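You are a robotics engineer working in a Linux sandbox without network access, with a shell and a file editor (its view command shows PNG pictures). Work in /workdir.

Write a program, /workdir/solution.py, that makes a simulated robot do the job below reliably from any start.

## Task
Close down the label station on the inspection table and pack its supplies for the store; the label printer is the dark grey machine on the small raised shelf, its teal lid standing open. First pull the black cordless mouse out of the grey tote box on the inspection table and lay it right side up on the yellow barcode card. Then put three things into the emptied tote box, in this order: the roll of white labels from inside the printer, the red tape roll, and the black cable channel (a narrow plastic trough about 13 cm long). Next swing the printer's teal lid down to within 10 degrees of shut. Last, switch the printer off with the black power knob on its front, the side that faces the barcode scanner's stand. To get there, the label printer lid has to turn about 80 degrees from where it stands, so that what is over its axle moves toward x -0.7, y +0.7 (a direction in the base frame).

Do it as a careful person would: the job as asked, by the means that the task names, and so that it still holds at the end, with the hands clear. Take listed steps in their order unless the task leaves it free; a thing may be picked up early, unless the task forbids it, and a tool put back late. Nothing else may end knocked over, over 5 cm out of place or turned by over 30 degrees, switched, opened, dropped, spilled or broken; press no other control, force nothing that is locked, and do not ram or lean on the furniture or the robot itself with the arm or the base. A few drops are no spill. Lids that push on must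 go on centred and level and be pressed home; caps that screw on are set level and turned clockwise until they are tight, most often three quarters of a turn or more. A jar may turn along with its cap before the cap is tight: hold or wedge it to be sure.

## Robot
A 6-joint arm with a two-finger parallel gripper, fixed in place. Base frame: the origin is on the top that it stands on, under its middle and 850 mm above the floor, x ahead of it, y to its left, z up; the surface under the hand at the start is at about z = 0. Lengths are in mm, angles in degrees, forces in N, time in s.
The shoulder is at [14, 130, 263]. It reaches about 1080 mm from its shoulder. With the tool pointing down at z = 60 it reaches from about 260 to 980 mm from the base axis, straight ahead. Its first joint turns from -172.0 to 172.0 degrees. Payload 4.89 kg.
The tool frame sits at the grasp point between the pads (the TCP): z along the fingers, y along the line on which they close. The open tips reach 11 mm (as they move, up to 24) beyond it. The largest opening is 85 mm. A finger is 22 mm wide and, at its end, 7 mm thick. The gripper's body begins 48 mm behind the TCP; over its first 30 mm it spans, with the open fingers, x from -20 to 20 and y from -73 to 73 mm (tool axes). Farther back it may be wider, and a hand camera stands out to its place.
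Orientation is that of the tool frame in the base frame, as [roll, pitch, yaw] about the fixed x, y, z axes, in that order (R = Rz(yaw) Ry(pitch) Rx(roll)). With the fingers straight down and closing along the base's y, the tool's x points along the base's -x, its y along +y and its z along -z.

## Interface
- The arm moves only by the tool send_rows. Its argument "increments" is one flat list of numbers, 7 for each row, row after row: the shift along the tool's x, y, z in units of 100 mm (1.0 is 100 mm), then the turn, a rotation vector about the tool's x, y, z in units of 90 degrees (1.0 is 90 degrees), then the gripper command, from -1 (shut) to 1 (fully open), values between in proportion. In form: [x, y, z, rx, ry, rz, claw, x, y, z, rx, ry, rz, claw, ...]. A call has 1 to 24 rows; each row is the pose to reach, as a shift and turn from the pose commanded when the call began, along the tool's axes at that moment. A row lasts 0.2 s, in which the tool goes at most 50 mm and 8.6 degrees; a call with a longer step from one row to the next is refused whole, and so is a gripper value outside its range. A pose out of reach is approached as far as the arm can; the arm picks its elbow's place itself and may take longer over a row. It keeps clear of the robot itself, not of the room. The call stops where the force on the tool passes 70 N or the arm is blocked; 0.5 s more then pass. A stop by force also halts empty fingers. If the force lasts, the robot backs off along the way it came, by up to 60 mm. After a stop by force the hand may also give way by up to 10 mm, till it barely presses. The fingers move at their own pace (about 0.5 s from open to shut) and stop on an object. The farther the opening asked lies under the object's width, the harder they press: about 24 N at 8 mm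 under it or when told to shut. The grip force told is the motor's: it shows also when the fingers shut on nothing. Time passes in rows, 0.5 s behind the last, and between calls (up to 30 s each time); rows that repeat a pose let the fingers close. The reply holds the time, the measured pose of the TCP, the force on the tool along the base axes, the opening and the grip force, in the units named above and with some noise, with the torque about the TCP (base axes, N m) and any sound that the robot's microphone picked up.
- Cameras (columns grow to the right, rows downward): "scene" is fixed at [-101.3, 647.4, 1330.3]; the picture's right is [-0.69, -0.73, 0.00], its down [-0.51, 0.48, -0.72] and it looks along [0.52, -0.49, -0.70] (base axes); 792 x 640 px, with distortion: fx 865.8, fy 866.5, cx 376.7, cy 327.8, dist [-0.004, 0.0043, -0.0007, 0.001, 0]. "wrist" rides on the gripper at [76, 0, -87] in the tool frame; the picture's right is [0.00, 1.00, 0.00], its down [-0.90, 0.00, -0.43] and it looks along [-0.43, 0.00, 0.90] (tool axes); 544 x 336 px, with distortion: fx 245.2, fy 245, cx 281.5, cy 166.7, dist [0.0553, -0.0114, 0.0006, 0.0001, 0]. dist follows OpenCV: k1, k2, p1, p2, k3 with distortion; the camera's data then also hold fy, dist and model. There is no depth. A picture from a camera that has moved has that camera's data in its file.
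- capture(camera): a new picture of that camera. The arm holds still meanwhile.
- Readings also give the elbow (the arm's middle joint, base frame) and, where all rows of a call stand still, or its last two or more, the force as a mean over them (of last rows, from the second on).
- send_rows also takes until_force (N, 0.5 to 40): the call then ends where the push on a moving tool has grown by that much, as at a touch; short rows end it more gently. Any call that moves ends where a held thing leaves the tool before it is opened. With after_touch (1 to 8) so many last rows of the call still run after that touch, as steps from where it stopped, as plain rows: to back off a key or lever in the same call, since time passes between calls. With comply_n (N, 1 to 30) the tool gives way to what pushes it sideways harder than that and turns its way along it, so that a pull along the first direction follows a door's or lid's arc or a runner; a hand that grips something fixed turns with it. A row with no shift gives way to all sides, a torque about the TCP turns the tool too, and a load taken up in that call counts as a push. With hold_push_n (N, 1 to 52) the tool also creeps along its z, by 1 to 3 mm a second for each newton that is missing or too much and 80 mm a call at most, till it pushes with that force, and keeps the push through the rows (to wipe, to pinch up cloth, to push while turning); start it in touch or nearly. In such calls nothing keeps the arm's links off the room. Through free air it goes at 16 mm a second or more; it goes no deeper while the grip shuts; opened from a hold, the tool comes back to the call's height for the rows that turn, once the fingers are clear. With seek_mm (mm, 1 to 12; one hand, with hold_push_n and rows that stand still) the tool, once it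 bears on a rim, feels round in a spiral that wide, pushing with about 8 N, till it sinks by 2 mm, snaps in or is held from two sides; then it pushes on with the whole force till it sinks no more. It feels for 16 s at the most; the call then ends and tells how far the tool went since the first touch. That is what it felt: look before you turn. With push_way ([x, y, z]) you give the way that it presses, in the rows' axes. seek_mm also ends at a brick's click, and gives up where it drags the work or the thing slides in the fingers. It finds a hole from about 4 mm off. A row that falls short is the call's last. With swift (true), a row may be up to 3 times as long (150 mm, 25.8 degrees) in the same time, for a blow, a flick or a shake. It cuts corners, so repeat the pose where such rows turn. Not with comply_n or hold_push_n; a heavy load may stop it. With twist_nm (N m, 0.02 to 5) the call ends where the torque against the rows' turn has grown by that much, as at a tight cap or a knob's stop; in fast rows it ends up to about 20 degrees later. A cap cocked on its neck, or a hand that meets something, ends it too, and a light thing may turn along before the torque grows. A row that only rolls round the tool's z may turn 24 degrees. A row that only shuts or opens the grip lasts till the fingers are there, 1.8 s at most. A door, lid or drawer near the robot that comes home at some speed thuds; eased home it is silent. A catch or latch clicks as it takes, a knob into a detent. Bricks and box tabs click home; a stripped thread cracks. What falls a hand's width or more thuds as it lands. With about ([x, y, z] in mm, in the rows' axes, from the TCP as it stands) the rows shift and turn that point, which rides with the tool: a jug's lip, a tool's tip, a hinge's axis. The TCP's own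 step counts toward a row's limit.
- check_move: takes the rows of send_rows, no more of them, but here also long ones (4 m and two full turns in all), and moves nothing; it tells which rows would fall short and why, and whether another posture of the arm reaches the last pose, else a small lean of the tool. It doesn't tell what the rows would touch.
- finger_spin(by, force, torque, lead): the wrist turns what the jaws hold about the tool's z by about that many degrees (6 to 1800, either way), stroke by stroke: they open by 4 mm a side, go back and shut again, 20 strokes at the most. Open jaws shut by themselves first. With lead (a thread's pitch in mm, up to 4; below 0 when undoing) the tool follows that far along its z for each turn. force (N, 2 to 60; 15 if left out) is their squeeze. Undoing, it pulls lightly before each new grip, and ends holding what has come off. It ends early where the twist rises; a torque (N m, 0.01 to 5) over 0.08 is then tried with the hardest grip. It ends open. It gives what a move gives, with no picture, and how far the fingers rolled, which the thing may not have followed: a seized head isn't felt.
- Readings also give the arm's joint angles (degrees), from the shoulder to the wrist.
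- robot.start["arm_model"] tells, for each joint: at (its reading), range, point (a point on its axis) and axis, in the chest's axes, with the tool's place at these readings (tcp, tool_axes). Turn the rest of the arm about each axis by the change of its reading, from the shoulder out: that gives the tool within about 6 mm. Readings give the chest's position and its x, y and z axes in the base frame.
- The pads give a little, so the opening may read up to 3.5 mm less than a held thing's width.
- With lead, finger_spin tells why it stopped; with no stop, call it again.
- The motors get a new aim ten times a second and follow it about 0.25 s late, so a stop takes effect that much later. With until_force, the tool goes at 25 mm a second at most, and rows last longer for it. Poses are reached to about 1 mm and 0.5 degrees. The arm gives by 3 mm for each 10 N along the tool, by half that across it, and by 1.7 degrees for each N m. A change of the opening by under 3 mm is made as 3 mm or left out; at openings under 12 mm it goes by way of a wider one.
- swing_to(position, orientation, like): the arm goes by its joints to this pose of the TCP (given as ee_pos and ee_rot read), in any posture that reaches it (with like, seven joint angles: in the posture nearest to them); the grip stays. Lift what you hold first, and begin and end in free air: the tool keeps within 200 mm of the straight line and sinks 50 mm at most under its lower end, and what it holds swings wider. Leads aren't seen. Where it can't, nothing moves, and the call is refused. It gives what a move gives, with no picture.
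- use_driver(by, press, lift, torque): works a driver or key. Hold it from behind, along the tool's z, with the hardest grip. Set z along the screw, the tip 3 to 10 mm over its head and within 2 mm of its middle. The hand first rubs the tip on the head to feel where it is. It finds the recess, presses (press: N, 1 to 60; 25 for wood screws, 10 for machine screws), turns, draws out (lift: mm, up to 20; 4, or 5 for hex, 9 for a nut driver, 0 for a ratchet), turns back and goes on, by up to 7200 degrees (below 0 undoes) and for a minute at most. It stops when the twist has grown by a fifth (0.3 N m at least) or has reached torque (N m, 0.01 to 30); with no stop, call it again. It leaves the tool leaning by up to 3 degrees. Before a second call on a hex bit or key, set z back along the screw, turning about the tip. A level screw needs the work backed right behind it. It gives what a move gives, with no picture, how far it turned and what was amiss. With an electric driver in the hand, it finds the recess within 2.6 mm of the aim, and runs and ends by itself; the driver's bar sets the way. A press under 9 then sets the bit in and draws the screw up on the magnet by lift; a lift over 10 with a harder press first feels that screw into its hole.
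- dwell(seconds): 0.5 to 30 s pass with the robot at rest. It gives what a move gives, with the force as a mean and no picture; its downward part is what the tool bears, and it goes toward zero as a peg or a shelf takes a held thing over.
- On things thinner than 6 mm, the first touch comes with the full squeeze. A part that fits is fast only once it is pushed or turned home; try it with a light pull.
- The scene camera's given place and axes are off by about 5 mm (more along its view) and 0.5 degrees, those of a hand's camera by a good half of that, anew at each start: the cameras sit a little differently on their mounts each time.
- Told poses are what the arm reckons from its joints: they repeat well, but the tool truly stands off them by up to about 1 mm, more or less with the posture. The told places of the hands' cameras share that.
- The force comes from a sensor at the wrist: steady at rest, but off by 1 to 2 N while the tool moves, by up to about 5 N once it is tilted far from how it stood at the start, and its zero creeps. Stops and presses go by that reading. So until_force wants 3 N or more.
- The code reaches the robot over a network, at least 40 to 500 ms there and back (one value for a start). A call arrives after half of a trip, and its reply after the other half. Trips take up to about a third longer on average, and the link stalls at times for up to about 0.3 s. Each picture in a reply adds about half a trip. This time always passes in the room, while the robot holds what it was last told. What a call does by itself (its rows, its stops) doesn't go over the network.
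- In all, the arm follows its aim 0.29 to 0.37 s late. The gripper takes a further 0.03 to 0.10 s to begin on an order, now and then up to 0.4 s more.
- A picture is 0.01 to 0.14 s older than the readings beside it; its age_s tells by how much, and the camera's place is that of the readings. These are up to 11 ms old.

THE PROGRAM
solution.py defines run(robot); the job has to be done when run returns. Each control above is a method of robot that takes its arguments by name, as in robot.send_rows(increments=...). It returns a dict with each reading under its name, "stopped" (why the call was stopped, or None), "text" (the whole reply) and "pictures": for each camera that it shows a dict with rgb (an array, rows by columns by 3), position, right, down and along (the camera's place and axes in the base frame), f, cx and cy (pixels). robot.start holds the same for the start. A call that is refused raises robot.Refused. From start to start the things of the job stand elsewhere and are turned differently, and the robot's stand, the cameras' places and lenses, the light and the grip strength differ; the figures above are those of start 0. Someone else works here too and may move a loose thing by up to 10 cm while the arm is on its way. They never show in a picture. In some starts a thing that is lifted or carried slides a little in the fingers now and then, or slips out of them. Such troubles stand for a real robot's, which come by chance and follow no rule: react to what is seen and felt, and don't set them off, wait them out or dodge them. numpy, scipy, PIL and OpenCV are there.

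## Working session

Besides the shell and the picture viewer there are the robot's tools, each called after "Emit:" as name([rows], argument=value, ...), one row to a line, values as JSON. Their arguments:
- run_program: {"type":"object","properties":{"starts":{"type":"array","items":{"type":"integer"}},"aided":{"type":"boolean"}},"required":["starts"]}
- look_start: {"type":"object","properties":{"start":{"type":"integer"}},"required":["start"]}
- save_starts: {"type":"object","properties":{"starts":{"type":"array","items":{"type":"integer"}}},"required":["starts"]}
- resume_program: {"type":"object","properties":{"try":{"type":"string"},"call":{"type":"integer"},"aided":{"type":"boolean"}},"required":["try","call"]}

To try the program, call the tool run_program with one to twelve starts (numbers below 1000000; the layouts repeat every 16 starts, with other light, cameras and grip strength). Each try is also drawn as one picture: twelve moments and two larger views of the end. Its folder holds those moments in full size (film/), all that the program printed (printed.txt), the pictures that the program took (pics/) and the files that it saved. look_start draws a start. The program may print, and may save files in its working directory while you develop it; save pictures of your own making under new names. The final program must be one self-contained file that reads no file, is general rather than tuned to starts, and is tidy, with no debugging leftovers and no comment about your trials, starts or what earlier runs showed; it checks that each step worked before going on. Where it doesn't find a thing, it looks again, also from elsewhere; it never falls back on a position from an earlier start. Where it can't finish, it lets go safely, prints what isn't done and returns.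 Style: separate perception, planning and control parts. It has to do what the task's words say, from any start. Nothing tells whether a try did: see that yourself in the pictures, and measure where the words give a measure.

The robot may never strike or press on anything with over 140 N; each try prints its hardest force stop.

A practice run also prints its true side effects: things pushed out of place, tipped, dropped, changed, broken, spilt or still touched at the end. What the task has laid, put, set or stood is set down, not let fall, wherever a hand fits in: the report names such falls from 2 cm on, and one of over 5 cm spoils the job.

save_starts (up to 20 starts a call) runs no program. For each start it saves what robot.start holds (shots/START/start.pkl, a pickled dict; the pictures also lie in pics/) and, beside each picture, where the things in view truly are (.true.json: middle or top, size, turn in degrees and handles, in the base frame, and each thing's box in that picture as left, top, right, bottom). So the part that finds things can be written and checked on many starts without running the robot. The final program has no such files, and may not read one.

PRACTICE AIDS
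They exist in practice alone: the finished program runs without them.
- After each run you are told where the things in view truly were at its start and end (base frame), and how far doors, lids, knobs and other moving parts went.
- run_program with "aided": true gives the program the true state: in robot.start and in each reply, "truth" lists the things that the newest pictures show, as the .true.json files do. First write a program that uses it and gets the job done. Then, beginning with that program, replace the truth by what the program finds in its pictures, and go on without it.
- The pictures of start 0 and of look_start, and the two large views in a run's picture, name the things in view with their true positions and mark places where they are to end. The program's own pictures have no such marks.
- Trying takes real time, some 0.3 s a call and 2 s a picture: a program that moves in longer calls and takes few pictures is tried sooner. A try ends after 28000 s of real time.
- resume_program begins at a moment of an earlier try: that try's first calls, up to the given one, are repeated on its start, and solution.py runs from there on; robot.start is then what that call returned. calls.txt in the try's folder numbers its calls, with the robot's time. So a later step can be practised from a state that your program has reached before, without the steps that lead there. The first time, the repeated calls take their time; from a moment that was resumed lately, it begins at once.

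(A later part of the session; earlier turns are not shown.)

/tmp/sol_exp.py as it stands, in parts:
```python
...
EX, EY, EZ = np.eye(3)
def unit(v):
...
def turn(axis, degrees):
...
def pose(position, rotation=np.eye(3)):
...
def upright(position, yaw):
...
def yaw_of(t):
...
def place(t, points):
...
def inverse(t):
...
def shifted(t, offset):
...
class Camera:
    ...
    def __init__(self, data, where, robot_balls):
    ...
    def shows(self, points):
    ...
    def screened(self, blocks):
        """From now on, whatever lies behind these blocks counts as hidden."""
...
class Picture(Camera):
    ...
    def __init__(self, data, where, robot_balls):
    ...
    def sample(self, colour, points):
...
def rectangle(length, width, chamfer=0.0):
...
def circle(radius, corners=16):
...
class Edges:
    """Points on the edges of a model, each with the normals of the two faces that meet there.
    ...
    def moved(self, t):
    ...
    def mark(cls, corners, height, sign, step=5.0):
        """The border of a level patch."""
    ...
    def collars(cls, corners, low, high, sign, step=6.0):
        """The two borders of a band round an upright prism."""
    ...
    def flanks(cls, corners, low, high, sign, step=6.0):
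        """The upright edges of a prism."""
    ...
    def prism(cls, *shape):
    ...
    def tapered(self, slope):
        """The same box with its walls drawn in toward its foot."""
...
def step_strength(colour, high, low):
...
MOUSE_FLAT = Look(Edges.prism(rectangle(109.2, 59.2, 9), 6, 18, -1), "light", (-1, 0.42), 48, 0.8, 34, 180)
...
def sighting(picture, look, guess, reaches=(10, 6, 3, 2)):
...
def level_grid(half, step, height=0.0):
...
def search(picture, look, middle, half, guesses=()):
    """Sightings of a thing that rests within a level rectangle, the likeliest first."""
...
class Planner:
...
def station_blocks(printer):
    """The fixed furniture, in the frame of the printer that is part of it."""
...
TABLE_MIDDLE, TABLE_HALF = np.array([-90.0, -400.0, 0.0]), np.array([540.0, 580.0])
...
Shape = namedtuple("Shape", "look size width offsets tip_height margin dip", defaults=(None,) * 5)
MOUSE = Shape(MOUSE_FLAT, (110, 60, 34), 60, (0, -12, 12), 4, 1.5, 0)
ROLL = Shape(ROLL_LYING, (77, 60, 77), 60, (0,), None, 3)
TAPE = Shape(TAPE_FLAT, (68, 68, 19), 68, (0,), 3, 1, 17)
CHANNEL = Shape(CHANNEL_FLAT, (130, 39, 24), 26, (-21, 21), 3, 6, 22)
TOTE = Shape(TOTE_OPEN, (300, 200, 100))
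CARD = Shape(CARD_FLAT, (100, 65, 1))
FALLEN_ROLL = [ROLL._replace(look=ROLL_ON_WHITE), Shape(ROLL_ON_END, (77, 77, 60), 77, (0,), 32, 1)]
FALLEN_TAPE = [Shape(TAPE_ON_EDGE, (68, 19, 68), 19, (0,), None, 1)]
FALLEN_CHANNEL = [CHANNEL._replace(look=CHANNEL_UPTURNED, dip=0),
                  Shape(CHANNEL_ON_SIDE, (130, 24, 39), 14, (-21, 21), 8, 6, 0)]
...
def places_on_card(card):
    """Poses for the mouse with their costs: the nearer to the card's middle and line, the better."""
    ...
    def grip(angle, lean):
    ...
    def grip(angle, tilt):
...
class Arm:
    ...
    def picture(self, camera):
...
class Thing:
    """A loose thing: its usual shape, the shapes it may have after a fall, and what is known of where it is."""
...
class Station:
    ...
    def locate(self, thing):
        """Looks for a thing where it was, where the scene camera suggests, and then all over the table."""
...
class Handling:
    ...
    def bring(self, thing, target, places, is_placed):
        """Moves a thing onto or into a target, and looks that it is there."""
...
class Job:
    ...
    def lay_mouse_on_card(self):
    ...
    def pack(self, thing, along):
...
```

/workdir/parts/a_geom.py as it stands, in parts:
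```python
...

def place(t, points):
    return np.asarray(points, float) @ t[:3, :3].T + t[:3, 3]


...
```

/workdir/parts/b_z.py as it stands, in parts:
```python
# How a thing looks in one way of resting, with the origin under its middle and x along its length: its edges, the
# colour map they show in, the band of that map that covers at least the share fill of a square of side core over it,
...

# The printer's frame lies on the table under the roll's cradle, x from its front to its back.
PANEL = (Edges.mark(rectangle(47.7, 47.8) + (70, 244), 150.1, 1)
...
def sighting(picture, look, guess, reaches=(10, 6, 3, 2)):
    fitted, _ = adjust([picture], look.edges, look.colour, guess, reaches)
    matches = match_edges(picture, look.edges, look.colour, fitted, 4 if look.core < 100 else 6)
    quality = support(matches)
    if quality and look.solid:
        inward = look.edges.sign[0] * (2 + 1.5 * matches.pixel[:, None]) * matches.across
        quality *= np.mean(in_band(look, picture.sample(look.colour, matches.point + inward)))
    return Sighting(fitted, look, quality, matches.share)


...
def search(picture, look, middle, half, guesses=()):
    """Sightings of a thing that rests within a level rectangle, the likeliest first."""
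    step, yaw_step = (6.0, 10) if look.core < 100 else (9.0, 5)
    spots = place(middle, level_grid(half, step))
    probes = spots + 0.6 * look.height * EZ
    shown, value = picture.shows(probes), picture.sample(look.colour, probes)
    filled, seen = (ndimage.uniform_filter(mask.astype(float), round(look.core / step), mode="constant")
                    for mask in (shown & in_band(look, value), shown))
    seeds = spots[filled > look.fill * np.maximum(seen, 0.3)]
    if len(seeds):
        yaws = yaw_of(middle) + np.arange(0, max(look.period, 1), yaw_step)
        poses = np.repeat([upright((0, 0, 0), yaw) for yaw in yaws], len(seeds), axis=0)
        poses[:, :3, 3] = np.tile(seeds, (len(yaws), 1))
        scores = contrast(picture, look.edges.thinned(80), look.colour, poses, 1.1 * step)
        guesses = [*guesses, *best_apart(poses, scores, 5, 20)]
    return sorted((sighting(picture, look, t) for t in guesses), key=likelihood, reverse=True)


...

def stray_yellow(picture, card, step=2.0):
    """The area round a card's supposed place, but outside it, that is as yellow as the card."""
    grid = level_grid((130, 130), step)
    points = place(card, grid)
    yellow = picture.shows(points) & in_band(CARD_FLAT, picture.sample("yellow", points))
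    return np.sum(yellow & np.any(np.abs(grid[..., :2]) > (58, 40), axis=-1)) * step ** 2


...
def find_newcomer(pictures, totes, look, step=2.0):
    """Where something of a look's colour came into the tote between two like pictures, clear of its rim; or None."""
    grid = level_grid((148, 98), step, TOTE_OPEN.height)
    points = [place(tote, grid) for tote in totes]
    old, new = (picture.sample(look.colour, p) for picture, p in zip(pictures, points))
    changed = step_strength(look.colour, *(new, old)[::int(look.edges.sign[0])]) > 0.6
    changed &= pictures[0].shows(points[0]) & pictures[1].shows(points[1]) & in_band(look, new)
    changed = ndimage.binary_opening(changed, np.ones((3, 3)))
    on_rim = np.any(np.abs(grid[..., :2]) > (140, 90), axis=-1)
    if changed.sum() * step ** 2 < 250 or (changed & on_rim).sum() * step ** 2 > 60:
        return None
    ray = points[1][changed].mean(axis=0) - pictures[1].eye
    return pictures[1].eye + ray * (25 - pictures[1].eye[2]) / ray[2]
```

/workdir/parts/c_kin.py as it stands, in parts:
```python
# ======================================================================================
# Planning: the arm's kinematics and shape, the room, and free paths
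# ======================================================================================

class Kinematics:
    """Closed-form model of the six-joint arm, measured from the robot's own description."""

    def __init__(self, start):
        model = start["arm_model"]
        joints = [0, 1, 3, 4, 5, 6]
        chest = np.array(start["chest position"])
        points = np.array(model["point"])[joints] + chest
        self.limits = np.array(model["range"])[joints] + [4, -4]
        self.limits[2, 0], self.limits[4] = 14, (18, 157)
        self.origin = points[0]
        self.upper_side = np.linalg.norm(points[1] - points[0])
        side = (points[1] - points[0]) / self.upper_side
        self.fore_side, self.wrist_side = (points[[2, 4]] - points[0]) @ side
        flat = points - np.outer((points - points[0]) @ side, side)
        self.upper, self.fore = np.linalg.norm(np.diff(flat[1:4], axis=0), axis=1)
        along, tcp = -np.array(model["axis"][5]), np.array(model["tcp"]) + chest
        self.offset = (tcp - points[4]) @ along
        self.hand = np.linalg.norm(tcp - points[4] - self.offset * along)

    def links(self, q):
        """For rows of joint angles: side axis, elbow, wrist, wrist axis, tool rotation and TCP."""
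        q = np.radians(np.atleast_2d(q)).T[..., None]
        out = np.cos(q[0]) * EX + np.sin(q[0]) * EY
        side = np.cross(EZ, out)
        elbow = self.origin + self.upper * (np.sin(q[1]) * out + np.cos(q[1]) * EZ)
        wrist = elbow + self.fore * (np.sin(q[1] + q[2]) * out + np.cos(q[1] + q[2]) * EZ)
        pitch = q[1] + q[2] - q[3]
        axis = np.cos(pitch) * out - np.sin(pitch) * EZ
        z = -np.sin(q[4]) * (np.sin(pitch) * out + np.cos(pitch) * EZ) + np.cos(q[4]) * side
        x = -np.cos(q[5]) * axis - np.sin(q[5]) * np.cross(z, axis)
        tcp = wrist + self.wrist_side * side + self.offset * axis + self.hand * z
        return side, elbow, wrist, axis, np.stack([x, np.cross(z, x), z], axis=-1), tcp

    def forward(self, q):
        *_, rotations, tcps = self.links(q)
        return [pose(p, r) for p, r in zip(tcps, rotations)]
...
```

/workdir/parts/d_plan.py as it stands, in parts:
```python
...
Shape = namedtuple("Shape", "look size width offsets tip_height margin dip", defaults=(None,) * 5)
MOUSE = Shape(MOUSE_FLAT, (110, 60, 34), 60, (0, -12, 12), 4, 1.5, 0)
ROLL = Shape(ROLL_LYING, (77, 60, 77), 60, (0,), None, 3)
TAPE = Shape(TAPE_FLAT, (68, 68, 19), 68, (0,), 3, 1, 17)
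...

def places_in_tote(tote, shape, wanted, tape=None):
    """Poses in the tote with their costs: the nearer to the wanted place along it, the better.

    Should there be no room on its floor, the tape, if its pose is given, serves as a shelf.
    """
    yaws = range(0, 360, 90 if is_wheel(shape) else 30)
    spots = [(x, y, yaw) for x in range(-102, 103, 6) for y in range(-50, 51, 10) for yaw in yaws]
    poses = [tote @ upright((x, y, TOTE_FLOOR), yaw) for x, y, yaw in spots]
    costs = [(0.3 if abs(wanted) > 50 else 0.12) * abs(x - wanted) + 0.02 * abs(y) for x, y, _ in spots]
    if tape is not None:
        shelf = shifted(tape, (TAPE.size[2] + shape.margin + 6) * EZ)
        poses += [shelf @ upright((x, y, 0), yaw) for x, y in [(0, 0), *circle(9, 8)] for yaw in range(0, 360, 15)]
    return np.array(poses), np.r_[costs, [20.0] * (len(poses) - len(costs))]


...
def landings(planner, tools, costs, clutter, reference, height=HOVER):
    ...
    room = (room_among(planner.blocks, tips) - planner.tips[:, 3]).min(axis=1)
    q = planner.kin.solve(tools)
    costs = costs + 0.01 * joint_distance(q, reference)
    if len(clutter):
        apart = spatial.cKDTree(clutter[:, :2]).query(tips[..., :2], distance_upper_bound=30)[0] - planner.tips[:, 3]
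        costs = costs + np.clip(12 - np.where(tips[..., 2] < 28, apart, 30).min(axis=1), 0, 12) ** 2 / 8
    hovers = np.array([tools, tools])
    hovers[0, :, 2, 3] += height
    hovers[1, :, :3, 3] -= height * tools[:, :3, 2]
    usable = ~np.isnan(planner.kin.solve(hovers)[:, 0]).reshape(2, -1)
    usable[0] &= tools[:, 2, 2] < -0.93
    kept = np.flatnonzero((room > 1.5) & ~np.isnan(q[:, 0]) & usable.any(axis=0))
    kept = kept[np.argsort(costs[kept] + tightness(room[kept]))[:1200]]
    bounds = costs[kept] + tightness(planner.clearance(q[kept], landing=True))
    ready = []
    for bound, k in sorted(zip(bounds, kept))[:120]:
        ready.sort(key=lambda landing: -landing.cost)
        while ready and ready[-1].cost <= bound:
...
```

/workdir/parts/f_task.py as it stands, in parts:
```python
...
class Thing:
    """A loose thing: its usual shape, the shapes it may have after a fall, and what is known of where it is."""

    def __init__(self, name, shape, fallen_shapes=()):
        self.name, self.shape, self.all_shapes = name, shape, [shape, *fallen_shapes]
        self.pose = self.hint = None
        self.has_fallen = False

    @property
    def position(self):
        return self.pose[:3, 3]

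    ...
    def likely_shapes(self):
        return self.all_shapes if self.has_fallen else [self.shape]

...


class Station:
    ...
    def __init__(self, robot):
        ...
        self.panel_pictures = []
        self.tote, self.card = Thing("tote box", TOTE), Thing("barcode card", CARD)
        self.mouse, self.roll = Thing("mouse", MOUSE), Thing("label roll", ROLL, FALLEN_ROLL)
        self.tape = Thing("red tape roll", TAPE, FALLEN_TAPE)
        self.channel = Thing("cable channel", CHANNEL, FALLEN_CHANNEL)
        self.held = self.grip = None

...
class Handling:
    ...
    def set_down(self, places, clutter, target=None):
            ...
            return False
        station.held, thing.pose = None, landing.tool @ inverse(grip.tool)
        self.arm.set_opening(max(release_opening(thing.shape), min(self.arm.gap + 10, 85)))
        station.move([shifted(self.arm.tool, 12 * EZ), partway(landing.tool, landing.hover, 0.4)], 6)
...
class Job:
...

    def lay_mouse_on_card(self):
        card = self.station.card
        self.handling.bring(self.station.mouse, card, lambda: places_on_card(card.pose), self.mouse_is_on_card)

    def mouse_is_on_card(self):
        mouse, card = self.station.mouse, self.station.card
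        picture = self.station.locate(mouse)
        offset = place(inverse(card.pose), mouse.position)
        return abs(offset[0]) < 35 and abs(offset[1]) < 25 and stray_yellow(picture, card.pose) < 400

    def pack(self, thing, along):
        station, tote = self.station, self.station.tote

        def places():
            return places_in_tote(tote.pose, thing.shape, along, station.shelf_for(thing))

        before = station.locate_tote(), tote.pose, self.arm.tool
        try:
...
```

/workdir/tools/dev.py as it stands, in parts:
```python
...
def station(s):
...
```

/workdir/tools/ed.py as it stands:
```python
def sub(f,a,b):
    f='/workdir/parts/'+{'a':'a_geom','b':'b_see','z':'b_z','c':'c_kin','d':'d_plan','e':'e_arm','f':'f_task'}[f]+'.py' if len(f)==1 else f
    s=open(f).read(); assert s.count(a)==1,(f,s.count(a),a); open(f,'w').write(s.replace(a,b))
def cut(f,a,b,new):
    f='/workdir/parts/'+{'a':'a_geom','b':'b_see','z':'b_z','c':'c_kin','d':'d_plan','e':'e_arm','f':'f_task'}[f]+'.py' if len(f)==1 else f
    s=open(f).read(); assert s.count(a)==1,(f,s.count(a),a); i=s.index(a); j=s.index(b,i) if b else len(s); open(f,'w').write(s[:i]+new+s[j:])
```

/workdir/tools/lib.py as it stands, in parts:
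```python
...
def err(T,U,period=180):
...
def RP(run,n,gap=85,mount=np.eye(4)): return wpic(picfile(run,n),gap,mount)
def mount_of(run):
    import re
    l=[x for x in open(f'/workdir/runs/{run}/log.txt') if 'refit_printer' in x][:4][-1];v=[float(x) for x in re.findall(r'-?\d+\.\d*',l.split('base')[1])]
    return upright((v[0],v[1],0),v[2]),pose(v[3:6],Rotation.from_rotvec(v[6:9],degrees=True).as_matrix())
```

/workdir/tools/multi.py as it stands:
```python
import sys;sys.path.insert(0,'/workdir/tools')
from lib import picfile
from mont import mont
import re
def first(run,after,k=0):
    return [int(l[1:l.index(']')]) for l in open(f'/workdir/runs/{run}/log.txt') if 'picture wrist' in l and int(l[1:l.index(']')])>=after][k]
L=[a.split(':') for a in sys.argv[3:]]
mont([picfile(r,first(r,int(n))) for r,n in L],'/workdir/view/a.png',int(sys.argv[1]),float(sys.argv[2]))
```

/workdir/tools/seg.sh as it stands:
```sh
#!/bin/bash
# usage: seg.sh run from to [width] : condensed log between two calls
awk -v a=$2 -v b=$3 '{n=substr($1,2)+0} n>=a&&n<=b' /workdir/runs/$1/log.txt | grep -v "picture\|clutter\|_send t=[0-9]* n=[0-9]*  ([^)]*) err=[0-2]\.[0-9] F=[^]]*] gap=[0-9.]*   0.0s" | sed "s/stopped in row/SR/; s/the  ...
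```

```bash
cd /workdir; tools/seg.sh 022_start116 14 50 150 | head -50; grep "picture wrist" runs/022_start116/log.txt | awk '{printf "%s ", $1}'
```

```text
[14] plan_pick mouse tilt 10 cost 2.5 (-259.6,-283.5,27.7|-90,t10) False
[16] still_there tote box True q=(0.95, (0.74), array([0.7, 0. ]))
[16] mouse (-260.0,-286.0,4.0|90)1.00/1.0 (-260.0,-240.5,4.0|90)0.60/0.8 (-259.9,-336.4,4.0|90)0.52/0.8
[16] plan_pick mouse tilt 10 cost 1.7 (-260.0,-284.2,27.7|-90,t10) False
[18] t=52 n=24 {'uf': 8} (-259.8,-284.7,28.1|-90,t10) err=0.7  gap=82.0  
[22] t=62 n=18  (-82.8,-324.5,201.8|-106,t19) err=194.2  gap=0.0 SR 8: the held thing left the tool; the commanded pose is now t 
[23] SLIP mouse at (-82.9,-324.6,201.8|-106,t20)
[25] mouse (-3.6,-333.4,0.0|112)1.00/1.0 (16.0,-18.2,0.0|9)0.99/0.4 (429.5,-43.1,0.0|27)1.00/0.4
[25] cable channel (157.4,-258.0,0.0|9)0.87/1.0 (450.0,-50.0,0.0|30)1.00/0.4 (220.7,-467.7,0.0|33)0.47/1.0
[25] plan_pick mouse tilt 0 cost 0.8 (-3.6,-333.4,22.1|-68) False
[26] plan_pick mouse tilt 0 cost 0.8 (-3.6,-333.4,22.1|-68) False
[28] still_there tote box True q=(0.89, (0.27), array([2.7, 0.7]))
[28] mouse (-8.5,-333.4,0.0|-68)1.00/1.0 (-8.5,-333.4,0.0|112)1.00/1.0 (-7.6,-333.4,0.0|108)0.73/1.0
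[28] plan_pick mouse tilt 0 cost 0.3 (-8.5,-333.4,22.1|-68) False
[30] t=105 n=24 {'uf': 8} (-8.2,-333.3,22.5|-68) err=0.6  gap=82.4  
[35] barcode card (6.0,-445.4,0.0|69)1.00/0.9 (6.0,-445.4,0.0|69)1.00/0.9 (-2.9,-438.4,0.0|46)0.47/1.0
[37] still_there barcode card True q=(1.0, (0.23), array([0.4, 0.1]))
[38] t=126 n=22 {'uf': 8} (5.7,-445.0,36.3|-111) err=0.9  gap=60.0  
[39] t=129 n=22 {'uf': 5} (6.2,-445.0,23.4|-111) err=28.4  gap=60.0 SR 10: F 
[42] set_down True
[44] mouse (6.4,-446.2,1.0|-111)1.00/1.0 (6.1,-447.0,0.0|69)1.00/1.0 (12.0,-450.2,0.0|55)0.34/1.0
[44] stray_yellow 0.0
[47] t=154 n=23 {'uf': 15} (-58.9,1.4,408.9|0,t62) err=1.6  gap=82.8  
[48] search roll (-0.4,-0.1,285.5|0)0.41/1.0 (23.3,82.6,285.5|146)0.20/0.9 (-27.2,-1.5,285.5|8)0.15/1.0
[48] find_roll_in_printer (-0.4,-0.1,285.5|0)
[48] way_to_roll ['(-45.3,-4.1,377.9|-1,t45)', '(-20.4,-1.1,365.4|-1,t29)', '(-14.9,-0.5,352.5|1,t27)']
[49] t=162 n=24 {'uf': 10} (-15.1,-0.5,355.1|1,t27) err=0.9  gap=82.8  
[50] t=164 n=2 {'uf': 10} (-15.2,-0.6,352.3|1,t27) err=0.4  gap=82.8  
[2] [4] [7] [9] [11] [13] [16] [25] [28] [35] [37] [44] [48] [57] [64] [66] [68] [70] [72] [74] [76] [82] 
```

```bash
cd /workdir; python tools/multi.py 3 1 022_start116:25 022_start116:28 022_start116:44 022_start115:30 022_start115:56 022_start115:58 022_start116:66 022_start119:58 022_start119:70
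```

```text
(no output)
```

View /workdir/view/a.png

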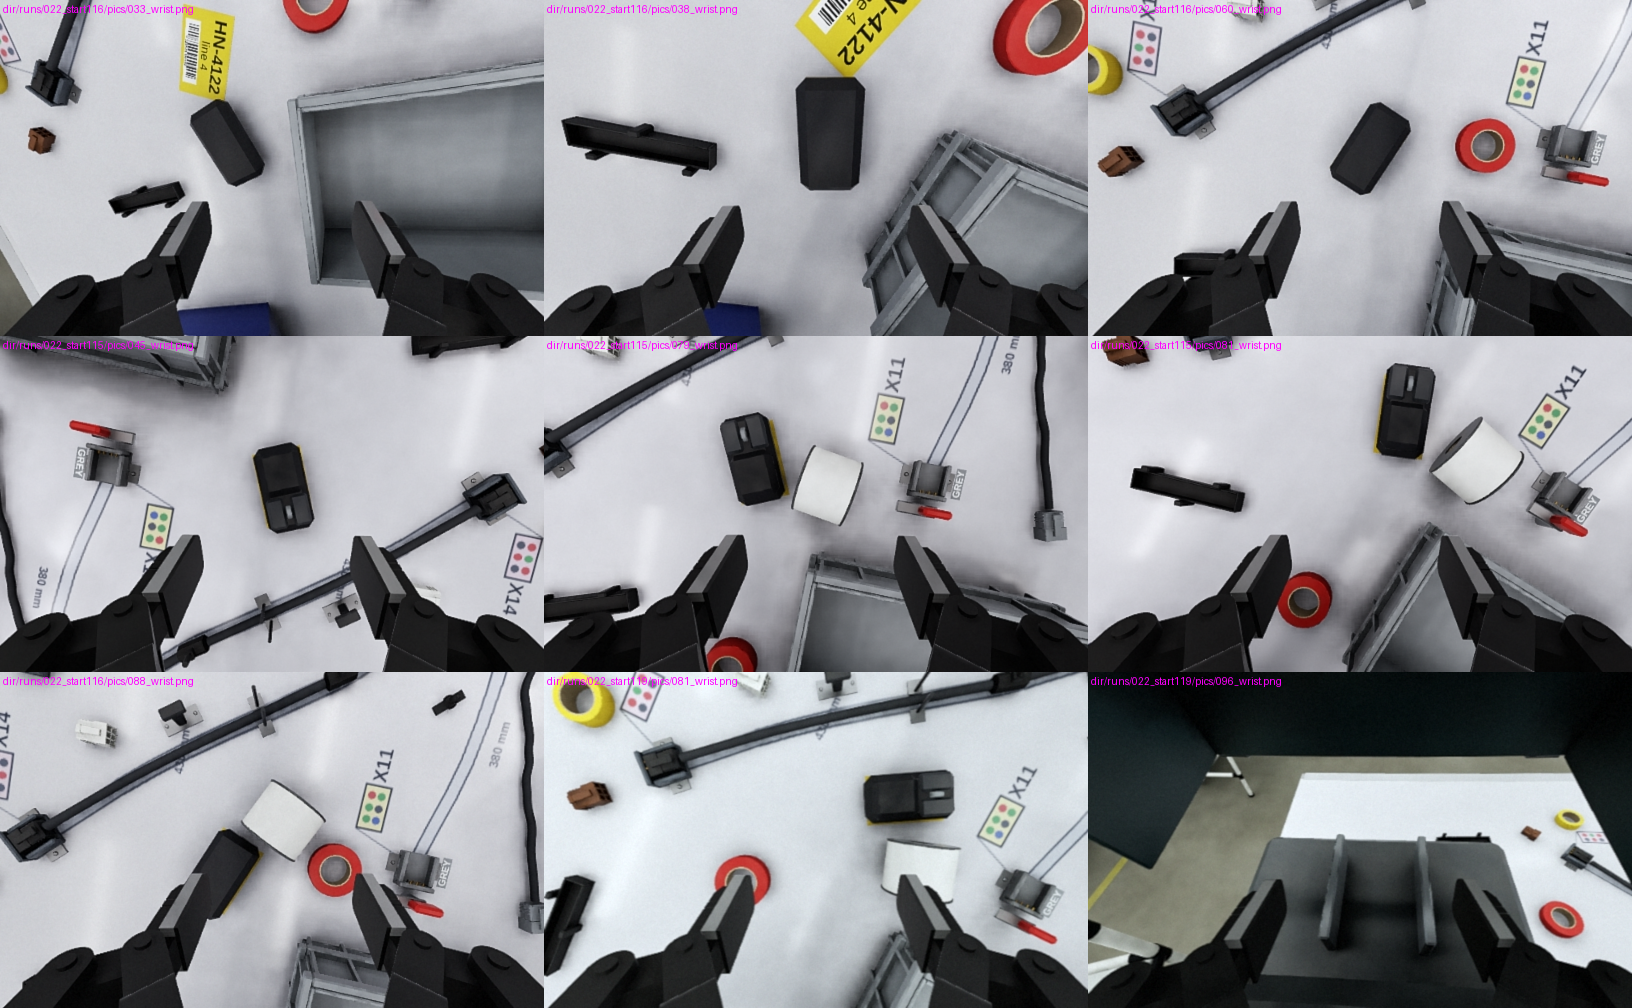

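```bash
cd /workdir; cat > /tmp/m.py <<'EOF'
import sys,re;sys.path.insert(0,'/workdir/tools')
from lib import *
D=[]
for d in sorted(glob.glob('/workdir/runs/02[012]_*')):
    run=os.path.basename(d);S,m=mount_of(run);cam=None
    for l in open(d+'/log.txt'):
        if '] picture ' in l: cam=l.split()[2]
        g=re.match(r'\[(\d+)\] sightings mouse \(([-\d.]+),([-\d.]+),([-\d.]+)\|([-\d]+),t0\)([\d.]+)/([\d.]+)',l)
        if g and cam=='wrist' and float(g[6])>=.75 and float(g[7])>.65:
            D.append((run,int(g[1]),S@upright([float(g[k]) for k in (2,3,4)],float(g[5])),m))
import pickle;out=[];ims=[]
for run,n,T,m in D:
    p=RP(run,n,82,m);g=level_grid((60,35),1,33.);v=p.sample('light',place(T,g));out.append((run,n,v,p.shows(place(T,g)),np.linalg.norm(p.eye-T[:3,3])))
pickle.dump(out,open('/tmp/mouse.pk','wb'));print(len(out))
ims=[np.clip(o[2]*2.2,0,1)*255 for o in out]
W=13;ims+=[ims[0]*0]*(-len(ims)%W)
cv2.imwrite('/workdir/view/a.png',np.vstack([np.hstack(ims[i:i+W]) for i in range(0,len(ims),W)]).astype(np.uint8))
EOF
python /tmp/m.py
```

```text
124
```

View /workdir/view/a.png

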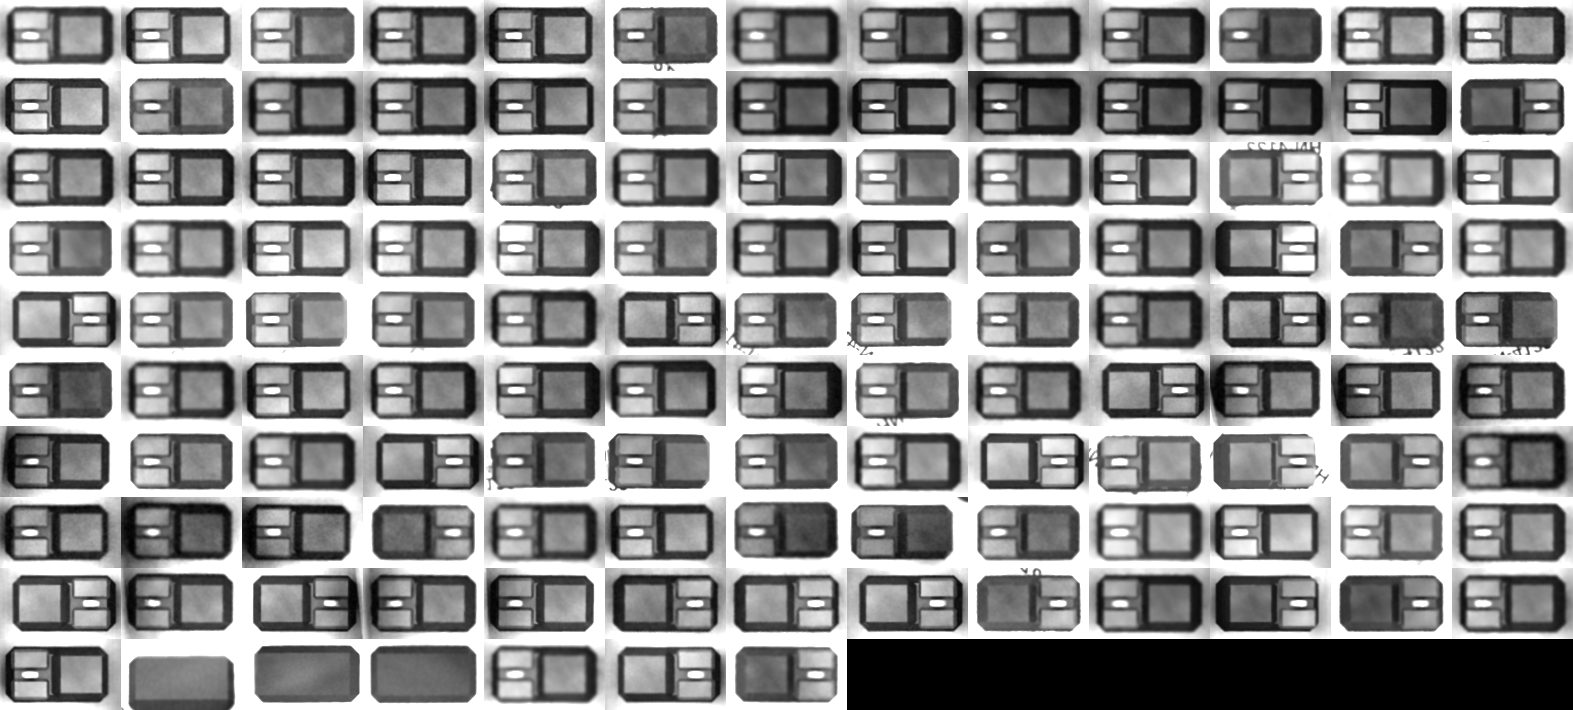

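```bash
cd /workdir; cat > /tmp/e.py <<'EOF'
import sys;sys.path.insert(0,'/workdir/tools')
from ed import *
sub('z','def stray_yellow','''def wheel_contrast(picture, mouse):
    """How much the mouse's bright wheel stands out of its slot, at either end; NaN where that is hidden."""
    spots = np.array([(x, y, 33) for x in (-30, 30) for y in np.arange(-8, 8.1)])
    probes = place(mouse, spots[:, None, None] + [[(x, y, 0) for x in (-4, 0, 4)] for y in (0, -5.5, 5.5)])
    wheel, left, right = picture.sample("light", probes).mean(axis=2).T
    best = step_strength("light", wheel, np.maximum(left, right)).max()
    return best if best > 0.2 or picture.shows(probes).all() else np.nan


def stray_yellow''')
EOF
python /tmp/e.py; cat > /tmp/m2.py <<'EOF'
exec(open('/tmp/m.py').read().split('import pickle')[0])
v=sorted((round(float(wheel_contrast(RP(run,n,82,m),T)),2),run,n) for run,n,T,m in D);print(v[:12])
for run,n,T,m in D:
    if run.endswith('116'):
        p=RP(run,n,82,m)
        for dz in (0,6,10,14):
            s=sighting(p,MOUSE_FLAT._replace(edges=MOUSE_FLAT.edges.moved(pose(dz*EZ))),T);print(n,dz,err(s.pose,mount_of(run)[0]),round(s.quality,2),round(float(wheel_contrast(p,s.pose)),2),end=' | ')
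        print()
EOF
python /tmp/m2.py
```

```text
[(-0.0, '022_start116', 44), (0.01, '022_start116', 25), (0.02, '022_start116', 28), (1.0, '020_start48', 11), (1.0, '020_start48', 16), (1.0, '020_start48', 32), (1.0, '020_start50', 12), (1.0, '020_start50', 17), (1.0, '020_start50', 33), (1.0, '020_start51', 11), (1.0, '020_start51', 16), (1.0, '020_start51', 24)]
11 0 (-259.6,-285.2,90.0) 1.0 1.0 | 11 6 (-259.8,-285.1,-90.0) 1.0 1.0 | 11 10 (-259.8,-285.0,-90.0) 1.0 1.0 | 11 14 (-259.9,-285.0,-89.9) 1.0 1.0 | 
16 0 (-260.0,-286.0,89.9) 1.0 1.0 | 16 6 (-260.0,-286.5,90.0) 1.0 1.0 | 16 10 (-259.9,-286.3,89.8) 1.0 1.0 | 16 14 (-259.3,-286.0,88.8) 0.39 1.0 | 
25 0 (-3.6,-333.4,-68.1) 1.0 0.01 | 25 6 (-6.6,-334.5,-68.2) 1.0 0.02 | 25 10 (-8.5,-335.3,-68.2) 1.0 0.02 | 25 14 (-10.0,-335.9,-68.1) 1.0 0.02 | 
28 0 (-8.5,-333.4,-68.2) 1.0 0.02 | 28 6 (-8.7,-334.4,-68.3) 1.0 -0.0 | 28 10 (-8.2,-335.4,-68.3) 1.0 0.01 | 28 14 (-8.1,-335.4,-68.3) 1.0 0.01 | 
44 0 (6.4,-446.3,68.8) 1.0 -0.0 | 44 6 (6.4,-446.1,68.7) 1.0 -0.0 | 44 10 (6.4,-446.1,68.7) 1.0 -0.0 | 44 14 (6.4,-446.1,68.8) 1.0 -0.0 | 
```

```bash
cd /workdir; cat > /tmp/e.py <<'EOF'
import sys;sys.path.insert(0,'/workdir/tools')
from ed import *
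cut('z','def wheel_contrast','def stray_yellow','')
cut('z','# How a thing looks in one way','# The printer\'s frame lies','''# ======================================================================================
# Perception: how the things look, and finding them
# ======================================================================================

# How a thing looks in one way of resting, with the origin under its middle and x along its length:
#   edges, colour   its edges and the colour map they show in
#   band            the range of that map on the thing
#   core            the side and height of a square over its middle, and the least share of it within the band
#   period          the turn about z after which it looks the same (0: any)
#   sure            the quality that puts a sighting beyond doubt
#   solid           whether the band reaches all its edges
#   test            a further test that a sighting has to pass
Look = namedtuple("Look", "edges colour band core period sure solid test", defaults=(0.75, True, None))
Sighting = namedtuple("Sighting", "pose look quality share")

ON_SIDE = pose((0, 0, 0), np.column_stack([EX, EZ, -EY]))
FRONT = pose((0, 0, 0), np.column_stack([-EY, EZ, -EX]))


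def lacks_wheel(picture, mouse):
    """Whether both ends of the mouse are in view, and neither has the bright wheel in its dark slot."""
    spots = np.array([(x, y, 33) for x in (-30, 30) for y in range(-8, 9)])
    probes = place(mouse, spots[:, None, None] + [[(x, y, 0) for x in (-4, 0, 4)] for y in (0, -5.5, 5.5)])
    wheel, left, right = picture.sample("light", probes).mean(axis=2).T
    return picture.shows(probes).all() and step_strength("light", wheel, np.maximum(left, right)).max() < 0.3


TOTE_RIM = 100
TOTE_OPEN = Look(Edges.prism(rectangle(300, 200), 0, 97.5, -1, 14).tapered(0.077)
                 + Edges.mark(rectangle(276.4, 176.6), TOTE_RIM, -1, 14),
                 "light", (0.08, 0.8), (190, 60, 0.55), 180, 0.5, False)
CARD_FLAT = Look(Edges.mark(rectangle(99.6, 64.6), 1, 1), "yellow", (0.4, 2), (60, 1, 0.25), 180, 0.65, False)

MOUSE_UPRIGHT = Look(Edges.prism(rectangle(109.2, 59.2, 9), 6, 18, -1), "light", (-1, 0.42), (48, 20, 0.8), 180,
                     test=lambda picture, where: not lacks_wheel(picture, where))
MOUSE_UPTURNED = MOUSE_UPRIGHT._replace(edges=MOUSE_UPRIGHT.edges.moved(pose(10 * EZ)), test=lacks_wheel)

TAPE_FLAT = Look(Edges.prism(circle(33.7), 1, 19, 1) + Edges.mark(circle(20.7), 19, -1),
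                 "red", (0.4, 2), (66, 11, 0.35), 0, 0.75, False)
TAPE_ON_EDGE = Look(Edges.prism(circle(33.7), -9, 9, 1).moved(shifted(ON_SIDE, 34 * EZ)),
                    "red", (0.4, 2), (36, 45, 0.35), 180)

CHANNEL_FLAT = Look(Edges.prism(rectangle(129, 25.3), 2, 16, -1), "light", (-1, 0.35), (18, 14, 0.7), 180)
CHANNEL_UPTURNED = CHANNEL_FLAT._replace(edges=CHANNEL_FLAT.edges.moved(pose(8 * EZ)))
CHANNEL_ON_SIDE = Look(Edges.prism(rectangle(129, 14), 6.5, 32.5, -1), "light", (-1, 0.35), (12, 22, 0.7), 180)

ROLL_AXLE = shifted(ON_SIDE, 38.5 * EZ)
ROLL_FLANGE = Edges.mark(circle(38.5), 30, -1) + Edges.mark(circle(12), 30, -1)
ROLL_LYING = Look(Edges.prism(circle(38), -27, 27, 1).moved(ROLL_AXLE), "light", (0.5, 2), (40, 46, 0.8), 180, 0.6)
ROLL_IN_SHADE = ROLL_LYING._replace(band=(0.22, 2), sure=0.3)
ROLL_ON_WHITE = Look(ROLL_FLANGE.moved(ROLL_AXLE) + ROLL_FLANGE.moved(upright((0, 0, 0), 180) @ ROLL_AXLE),
                     "light", (0.1, 0.65), (72, 38, 0.12), 180, 0.75, False)
ROLL_ON_END = Look(ROLL_FLANGE.moved(pose(30 * EZ)), "light", (-1, 0.65), (48, 60, 0.6), 0, 0.75, False)

''')
sub('z','4 if look.core < 100 else 6)','6 if look is TOTE_OPEN else 4)')
sub('z','''    return Sighting(fitted, look, quality, matches.share)''','''    if quality and look.test and not look.test(picture, fitted):
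        quality = 0.0
    return Sighting(fitted, look, quality, matches.share)''')
sub('z','''    step, yaw_step = (6.0, 10) if look.core < 100 else (9.0, 5)
    spots = place(middle, level_grid(half, step))
    probes = spots + 0.6 * look.height * EZ
''','''    step, yaw_step = (9.0, 5) if look is TOTE_OPEN else (6.0, 10)
    side, height, least_fill = look.core
    spots = place(middle, level_grid(half, step))
    probes = spots + height * EZ
''')
sub('z','round(look.core / step)','round(side / step)')
sub('z','filled > look.fill *','filled > least_fill *')
sub('z','TOTE_OPEN.height','TOTE_RIM')
sub('d','MOUSE = Shape(MOUSE_FLAT, (110, 60, 34), 60, (0, -12, 12), 4, 1.5, 0)\n','MOUSE = Shape(MOUSE_UPRIGHT, (110, 60, 34), 60, (0, -12, 12), 4, 1.5, 0)\nMOUSE_ON_BACK = MOUSE._replace(look=MOUSE_UPTURNED, offsets=(-32, 32), tip_height=8, margin=8)\n')
sub('d','def places_in_tote','''def places_to_tip_over(middle):
    """Poses for an upturned mouse, with their costs: on one end and past upright, so that it tips onto its foot."""
    leaning = [pose((40, 0, 56), turn(EY, -118) @ turn(EZ, end)) @ pose(-MOUSE.size[2] / 2 * EZ) for end in (0, 180)]
    spots = [(x, y, yaw) for x in range(-60, 61, 20) for y in range(-60, 61, 20) for yaw in range(0, 360, 15)]
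    poses = np.array([middle @ upright((x, y, 0), yaw) @ lean for x, y, yaw in spots for lean in leaning])
    return poses, np.repeat([0.15 * np.hypot(x, y) for x, y, _ in spots], len(leaning))


def places_in_tote''')
sub('d','''    hovers[1, :, :3, 3] -= height * tools[:, :3, 2]
''','''    hovers[1, :, :3, 3] -= height * np.minimum(tools[:, :3, 2], (1, 1, -0.65))
''')
sub('f','''    def __init__(self, name, shape, fallen_shapes=()):
        self.name, self.shape, self.all_shapes = name, shape, [shape, *fallen_shapes]
''','''    def __init__(self, name, usual_shapes, fallen_shapes=()):
        self.name, self.shape = name, usual_shapes[0]
        self.usual_shapes, self.all_shapes = usual_shapes, [*usual_shapes, *fallen_shapes]
''')
sub('f','its usual shape, the shapes it may','its usual shapes, those it may')
sub('f','if self.has_fallen else [self.shape]','if self.has_fallen else self.usual_shapes')
sub('f','''        self.tote, self.card = Thing("tote box", TOTE), Thing("barcode card", CARD)
        self.mouse, self.roll = Thing("mouse", MOUSE), Thing("label roll", ROLL, FALLEN_ROLL)
        self.tape = Thing("red tape roll", TAPE, FALLEN_TAPE)
        self.channel = Thing("cable channel", CHANNEL, FALLEN_CHANNEL)
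''','''        self.tote = Thing("tote box", [TOTE])
        self.card = Thing("barcode card", [CARD])
        self.mouse = Thing("mouse", [MOUSE, MOUSE_ON_BACK])
        self.roll = Thing("label roll", [ROLL], FALLEN_ROLL)
        self.tape = Thing("red tape roll", [TAPE], FALLEN_TAPE)
        self.channel = Thing("cable channel", [CHANNEL], FALLEN_CHANNEL)
''')
cut('f','    def lay_mouse_on_card','    def pack(','''    def lay_mouse_on_card(self):
        """A mouse that lies on its back is tipped over first, and then taken again."""
        mouse, card = self.station.mouse, self.station.card

        def places():
            return places_on_card(card.pose) if mouse.shape is MOUSE else places_to_tip_over(card.pose)

        self.handling.bring(mouse, card, places, self.mouse_is_on_card)

    def mouse_is_on_card(self):
        mouse, card = self.station.mouse, self.station.card
        was_upright = mouse.shape is MOUSE
        picture = self.station.locate(mouse)
        is_over_card = np.all(np.abs(place(inverse(card.pose), mouse.position)[:2]) < (35, 25))
        return was_upright and mouse.shape is MOUSE and is_over_card and stray_yellow(picture, card.pose) < 400

''')
sub('f','''        station.held, thing.pose = None, landing.tool @ inverse(grip.tool)
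''','''        station.held, thing.pose = None, levelled(landing.tool @ inverse(grip.tool))
''')
sub('a','def place(','''def levelled(t):
    return t if t[2, 2] > 0.99 else upright(t[:3, 3] * (1, 1, 0), yaw_of(t))


def place(''')
EOF
python /tmp/e.py; cat > /tmp/t.py <<'EOF'
import sys,re,time;sys.path.insert(0,'/workdir/tools')
from lib import *
def wr(run,a,b): return [int(l[1:l.index(']')]) for l in open(f'/workdir/runs/{run}/log.txt') if 'picture wrist' in l and a<=int(l[1:l.index(']')])<=b]
for run in ('022_start115','022_start116','022_start119'):
    S,m=mount_of(run);L=open(f'/workdir/runs/{run}/log.txt').read().split('\n');k=[i for i,l in enumerate(L) if l.startswith('ROLL')][0];W=np.array(eval(L[k][5:]));n0=int(L[k+1][1:L[k+1].index(']')])
    for n in wr(run,n0,999)[:-1]:
        p=RP(run,n,72,m).screened(station_blocks(S));t=time.time();o=''
        for look in (ROLL_ON_WHITE,ROLL_LYING):
            r=search(p,look,S@pose(TABLE_MIDDLE),TABLE_HALF);o+=' || '+' '.join(f'{err(s.pose,W)}{s.quality:.2f}/{s.share:.1f}' for s in r[:2])
        print(run[-3:],n,round(abs(unit(p.eye-W[:3,3]-38*EZ)@W[:3,1]),2),o,round(time.time()-t))
EOF
python /tmp/t.py
```

```text
115 55 0.01  || (-1.3,-92.3,26.3)0.62/1.0 (7.3,-80.0,44.2)0.58/1.0 || (-1.3,0.7,-0.7)0.85/1.0 (303.6,7.6,50.8)0.32/0.6 3
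115 57 0.0  || (-81.4,138.6,73.4)0.38/0.8 (2.7,-278.4,-30.1)0.13/1.0 || (-0.1,0.7,-0.5)0.91/1.0 (1.8,288.7,-67.7)0.36/0.6 3
115 59 0.23  || (-34.1,-60.4,38.3)1.00/1.0 (-12.0,-45.0,38.3)0.82/1.0 || (-0.5,2.0,-1.8)0.47/1.0 (-8.1,25.6,-46.1)0.28/1.0 3
115 61 0.34  || (-37.7,-128.4,-6.0)0.35/1.0 (120.7,-18.6,-1.6)0.33/0.7 || (-160.3,-183.0,45.8)0.68/0.5 (1.9,75.6,-14.4)0.32/1.0 3
115 63 0.32  || (5.1,-151.4,31.8)1.00/1.0 (-123.5,-207.1,-40.7)0.61/1.0 || (-33.5,27.3,-44.4)0.45/0.8 (-49.5,-175.6,39.0)0.23/0.9 3
115 65 0.17  || (219.3,-260.0,-51.7)0.78/1.0 (-43.8,-100.8,89.4)0.41/1.0 || (-12.5,-21.3,-63.0)0.33/0.8 (314.4,8.1,32.5)0.33/0.5 3
115 67 0.36  || (269.4,313.3,-78.3)0.24/1.0 (266.7,325.4,-76.2)0.24/1.0 || (2.7,-11.5,34.0)0.32/1.0 (-4.0,-16.2,31.8)0.32/1.0 5
116 64 0.0  || (-78.0,179.6,52.2)0.62/1.0 (-22.2,-75.1,6.8)0.45/1.0 || (-0.5,1.1,-0.1)1.00/1.0 (138.8,-17.2,-7.9)0.31/1.0 3
116 66 0.0  || (109.4,-60.0,24.1)0.16/0.8 (31.2,-133.9,65.0)0.00/1.0 || (-0.7,1.4,0.2)0.97/1.0 (-155.4,74.1,62.1)0.48/0.6 3
116 68 0.36  || (-38.8,-26.7,6.3)0.79/1.0 (-12.9,-26.0,-3.0)0.54/1.0 || (154.3,-30.8,88.1)0.68/0.4 (-248.8,-129.4,-22.2)0.35/0.5 3
116 70 0.24  || (354.0,-51.7,-0.9)0.70/0.8 (-2.8,-4.2,-5.0)0.20/0.7 || (-0.1,-1.3,4.5)0.47/0.7 (156.7,-11.8,-66.8)0.40/0.7 3
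116 72 0.14  || (-59.9,-31.5,70.6)0.00/1.0 (-200.7,22.9,-75.0)0.00/1.0 || (117.6,104.8,30.9)0.32/0.8 (162.9,0.9,-89.1)0.37/0.5 3
116 74 0.29  || (20.5,3.2,-8.2)0.84/1.0 (-3.8,3.6,2.2)0.68/1.0 || (-190.9,-8.2,-29.2)0.51/0.6 (-232.6,-94.9,-23.5)0.39/0.5 3
116 76 0.26  || (206.3,-295.0,19.7)0.37/1.0 (89.6,37.0,-1.5)0.33/1.0 || (73.9,-76.8,-49.3)0.48/1.0 (79.0,-66.8,-16.8)0.46/1.0 5
119 55 0.0  || (-175.0,-96.2,0.2)0.82/1.0 (13.8,84.7,12.3)0.54/1.0 || (1.5,-0.8,-0.1)0.86/1.0 (39.0,253.1,-60.7)0.37/0.5 3
119 57 0.0  || (-4.7,86.6,4.9)0.88/1.0 (-88.4,95.1,89.4)0.48/1.0 || (1.1,-0.5,0.2)0.92/1.0 (-59.8,144.6,63.3)0.30/0.6 3
119 59 0.14  || (-10.0,131.4,0.2)0.76/1.0 (-42.3,130.3,0.2)0.47/1.0 || (1.6,-2.4,-1.0)0.63/0.8 (-160.5,198.2,-69.3)0.55/0.5 3
119 61 0.29  || (-1.6,1.5,1.1)0.67/1.0 (-228.9,-84.0,-38.9)0.38/0.8 || (0.2,1.0,0.2)0.36/1.0 (225.5,-54.5,-1.2)0.29/1.0 4
119 63 0.39  || (-70.0,206.8,21.2)0.53/1.0 (112.8,261.5,20.9)0.42/1.0 || (-17.3,-34.1,-37.4)0.34/0.8 (-35.6,147.1,-84.0)0.27/1.0 3
119 65 0.26  || (-11.2,4.2,0.2)0.60/1.0 (-6.9,88.2,-1.9)0.44/1.0 || (0.7,2.4,1.9)0.48/1.0 (24.2,-176.8,-45.5)0.45/0.6 3
119 67 0.48  || (170.8,-375.2,-19.8)1.00/1.0 (130.0,-378.2,-22.4)0.19/1.0 || (64.4,-73.1,-20.0)0.32/1.0 (329.9,58.4,-11.5)0.30/0.9 5
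```

```bash
cd /workdir; cat > /tmp/t2.py <<'EOF'
import sys,re,time;sys.path.insert(0,'/workdir/tools')
from lib import *
def wr(run,a,b): return [int(l[1:l.index(']')]) for l in open(f'/workdir/runs/{run}/log.txt') if 'picture wrist' in l and a<=int(l[1:l.index(']')])<=b]
FL=Edges.mark(circle(38.5),30,-1);FL2=FL.moved(ROLL_AXLE)+FL.moved(upright((0,0,0),180)@ROLL_AXLE)
COL=Edges.collars(circle(38.4,24),-27.5,27.5,1).moved(ROLL_AXLE);FK=Edges.flanks(circle(38.4,24),-27.5,27.5,1).moved(ROLL_AXLE)
LK=[Look(e,'light',(0.7,2),(36,60,.85),180,.6,False) for e in (COL+FL2,COL+FL2+FK,COL)]
for run in ('022_start115','022_start116','022_start119'):
    S,m=mount_of(run);L=open(f'/workdir/runs/{run}/log.txt').read().split('\n');k=[i for i,l in enumerate(L) if l.startswith('ROLL')][0];W=np.array(eval(L[k][5:]));n0=int(L[k+1][1:L[k+1].index(']')])
    for n in wr(run,n0,999)[:-1]:
        p=RP(run,n,72,m).screened(station_blocks(S));t=time.time();o=''
        for look in LK:
            r=search(p,look,S@pose(TABLE_MIDDLE),TABLE_HALF);g=sighting(p,look,W);d=lambda s:np.linalg.norm(s.pose[:2,3]-W[:2,3])
            o+=f' || true {g.quality:.2f}/{g.share:.1f} hit {max([s.quality for s in r if d(s)<8],default=0):.2f} false {max([s.quality for s in r if d(s)>30 and s.share>.65],default=0):.2f}'
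        print(run[-3:],n,round(abs(unit(p.eye-W[:3,3]-38*EZ)@W[:3,1]),2),o,round(time.time()-t))
EOF
python /tmp/t2.py
```

```text
115 55 0.01  || true 1.00/1.0 hit 1.00 false 0.78 || true 0.86/1.0 hit 0.86 false 0.58 || true 1.00/1.0 hit 0.00 false 0.75 3
115 57 0.0  || true 1.00/1.0 hit 1.00 false 0.59 || true 0.90/1.0 hit 0.90 false 0.31 || true 1.00/1.0 hit 1.00 false 0.42 4
115 59 0.23  || true 1.00/1.0 hit 1.00 false 0.69 || true 0.71/1.0 hit 0.71 false 0.40 || true 1.00/1.0 hit 1.00 false 0.46 4
115 61 0.34  || true 1.00/0.9 hit 1.00 false 0.47 || true 0.97/0.9 hit 0.27 false 0.31 || true 1.00/0.8 hit 1.00 false 0.45 3
115 63 0.32  || true 1.00/0.6 hit 0.00 false 0.53 || true 0.85/0.6 hit 0.00 false 0.41 || true 1.00/0.5 hit 0.00 false 0.53 4
115 65 0.17  || true 1.00/1.0 hit 1.00 false 0.46 || true 0.64/1.0 hit 0.64 false 0.31 || true 1.00/1.0 hit 1.00 false 0.46 2
115 67 0.36  || true 0.97/1.0 hit 0.97 false 0.45 || true 0.75/1.0 hit 0.75 false 0.37 || true 0.98/1.0 hit 0.98 false 0.45 7
116 64 0.0  || true 1.00/1.0 hit 1.00 false 0.79 || true 0.99/1.0 hit 0.99 false 0.55 || true 1.00/1.0 hit 1.00 false 0.00 4
116 66 0.0  || true 1.00/1.0 hit 1.00 false 0.57 || true 0.99/1.0 hit 0.99 false 0.37 || true 1.00/1.0 hit 1.00 false 0.37 4
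116 68 0.36  || true 1.00/1.0 hit 1.00 false 0.49 || true 0.91/1.0 hit 0.91 false 0.37 || true 1.00/1.0 hit 1.00 false 0.37 4
116 70 0.24  || true 1.00/0.7 hit 1.00 false 0.50 || true 0.80/0.7 hit 0.00 false 0.40 || true 1.00/0.7 hit 0.00 false 0.50 3
116 72 0.14  || true 1.00/0.7 hit 0.00 false 0.38 || true 1.00/0.7 hit 0.00 false 0.28 || true 1.00/0.7 hit 0.00 false 0.36 4
116 74 0.29  || true 0.94/1.0 hit 0.96 false 0.31 || true 0.82/1.0 hit 0.82 false 0.29 || true 1.00/1.0 hit 0.00 false 0.55 3
116 76 0.26  || true 0.84/1.0 hit 0.84 false 0.58 || true 0.63/1.0 hit 0.64 false 0.51 || true 0.59/1.0 hit 0.60 false 0.80 7
119 55 0.0  || true 1.00/1.0 hit 1.00 false 0.44 || true 0.86/1.0 hit 0.00 false 0.32 || true 1.00/1.0 hit 1.00 false 0.60 4
119 57 0.0  || true 1.00/1.0 hit 1.00 false 0.55 || true 0.90/1.0 hit 0.90 false 0.27 || true 1.00/1.0 hit 1.00 false 0.51 4
119 59 0.14  || true 1.00/0.6 hit 0.00 false 0.58 || true 0.64/0.8 hit 0.63 false 0.47 || true 1.00/0.6 hit 0.00 false 0.58 4
119 61 0.29  || true 1.00/1.0 hit 1.00 false 0.41 || true 0.87/1.0 hit 0.87 false 0.24 || true 1.00/1.0 hit 1.00 false 0.53 4
119 63 0.39  || true 1.00/1.0 hit 0.00 false 0.87 || true 0.76/1.0 hit 0.77 false 0.53 || true 1.00/1.0 hit 1.00 false 0.83 4
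119 65 0.26  || true 1.00/1.0 hit 1.00 false 0.49 || true 0.69/1.0 hit 0.70 false 0.38 || true 1.00/1.0 hit 1.00 false 0.45 4
119 67 0.48  || true 1.00/0.4 hit 0.00 false 0.56 || true 0.94/0.4 hit 0.00 false 0.37 || true 0.00/0.1 hit 0.00 false 0.33 6
```

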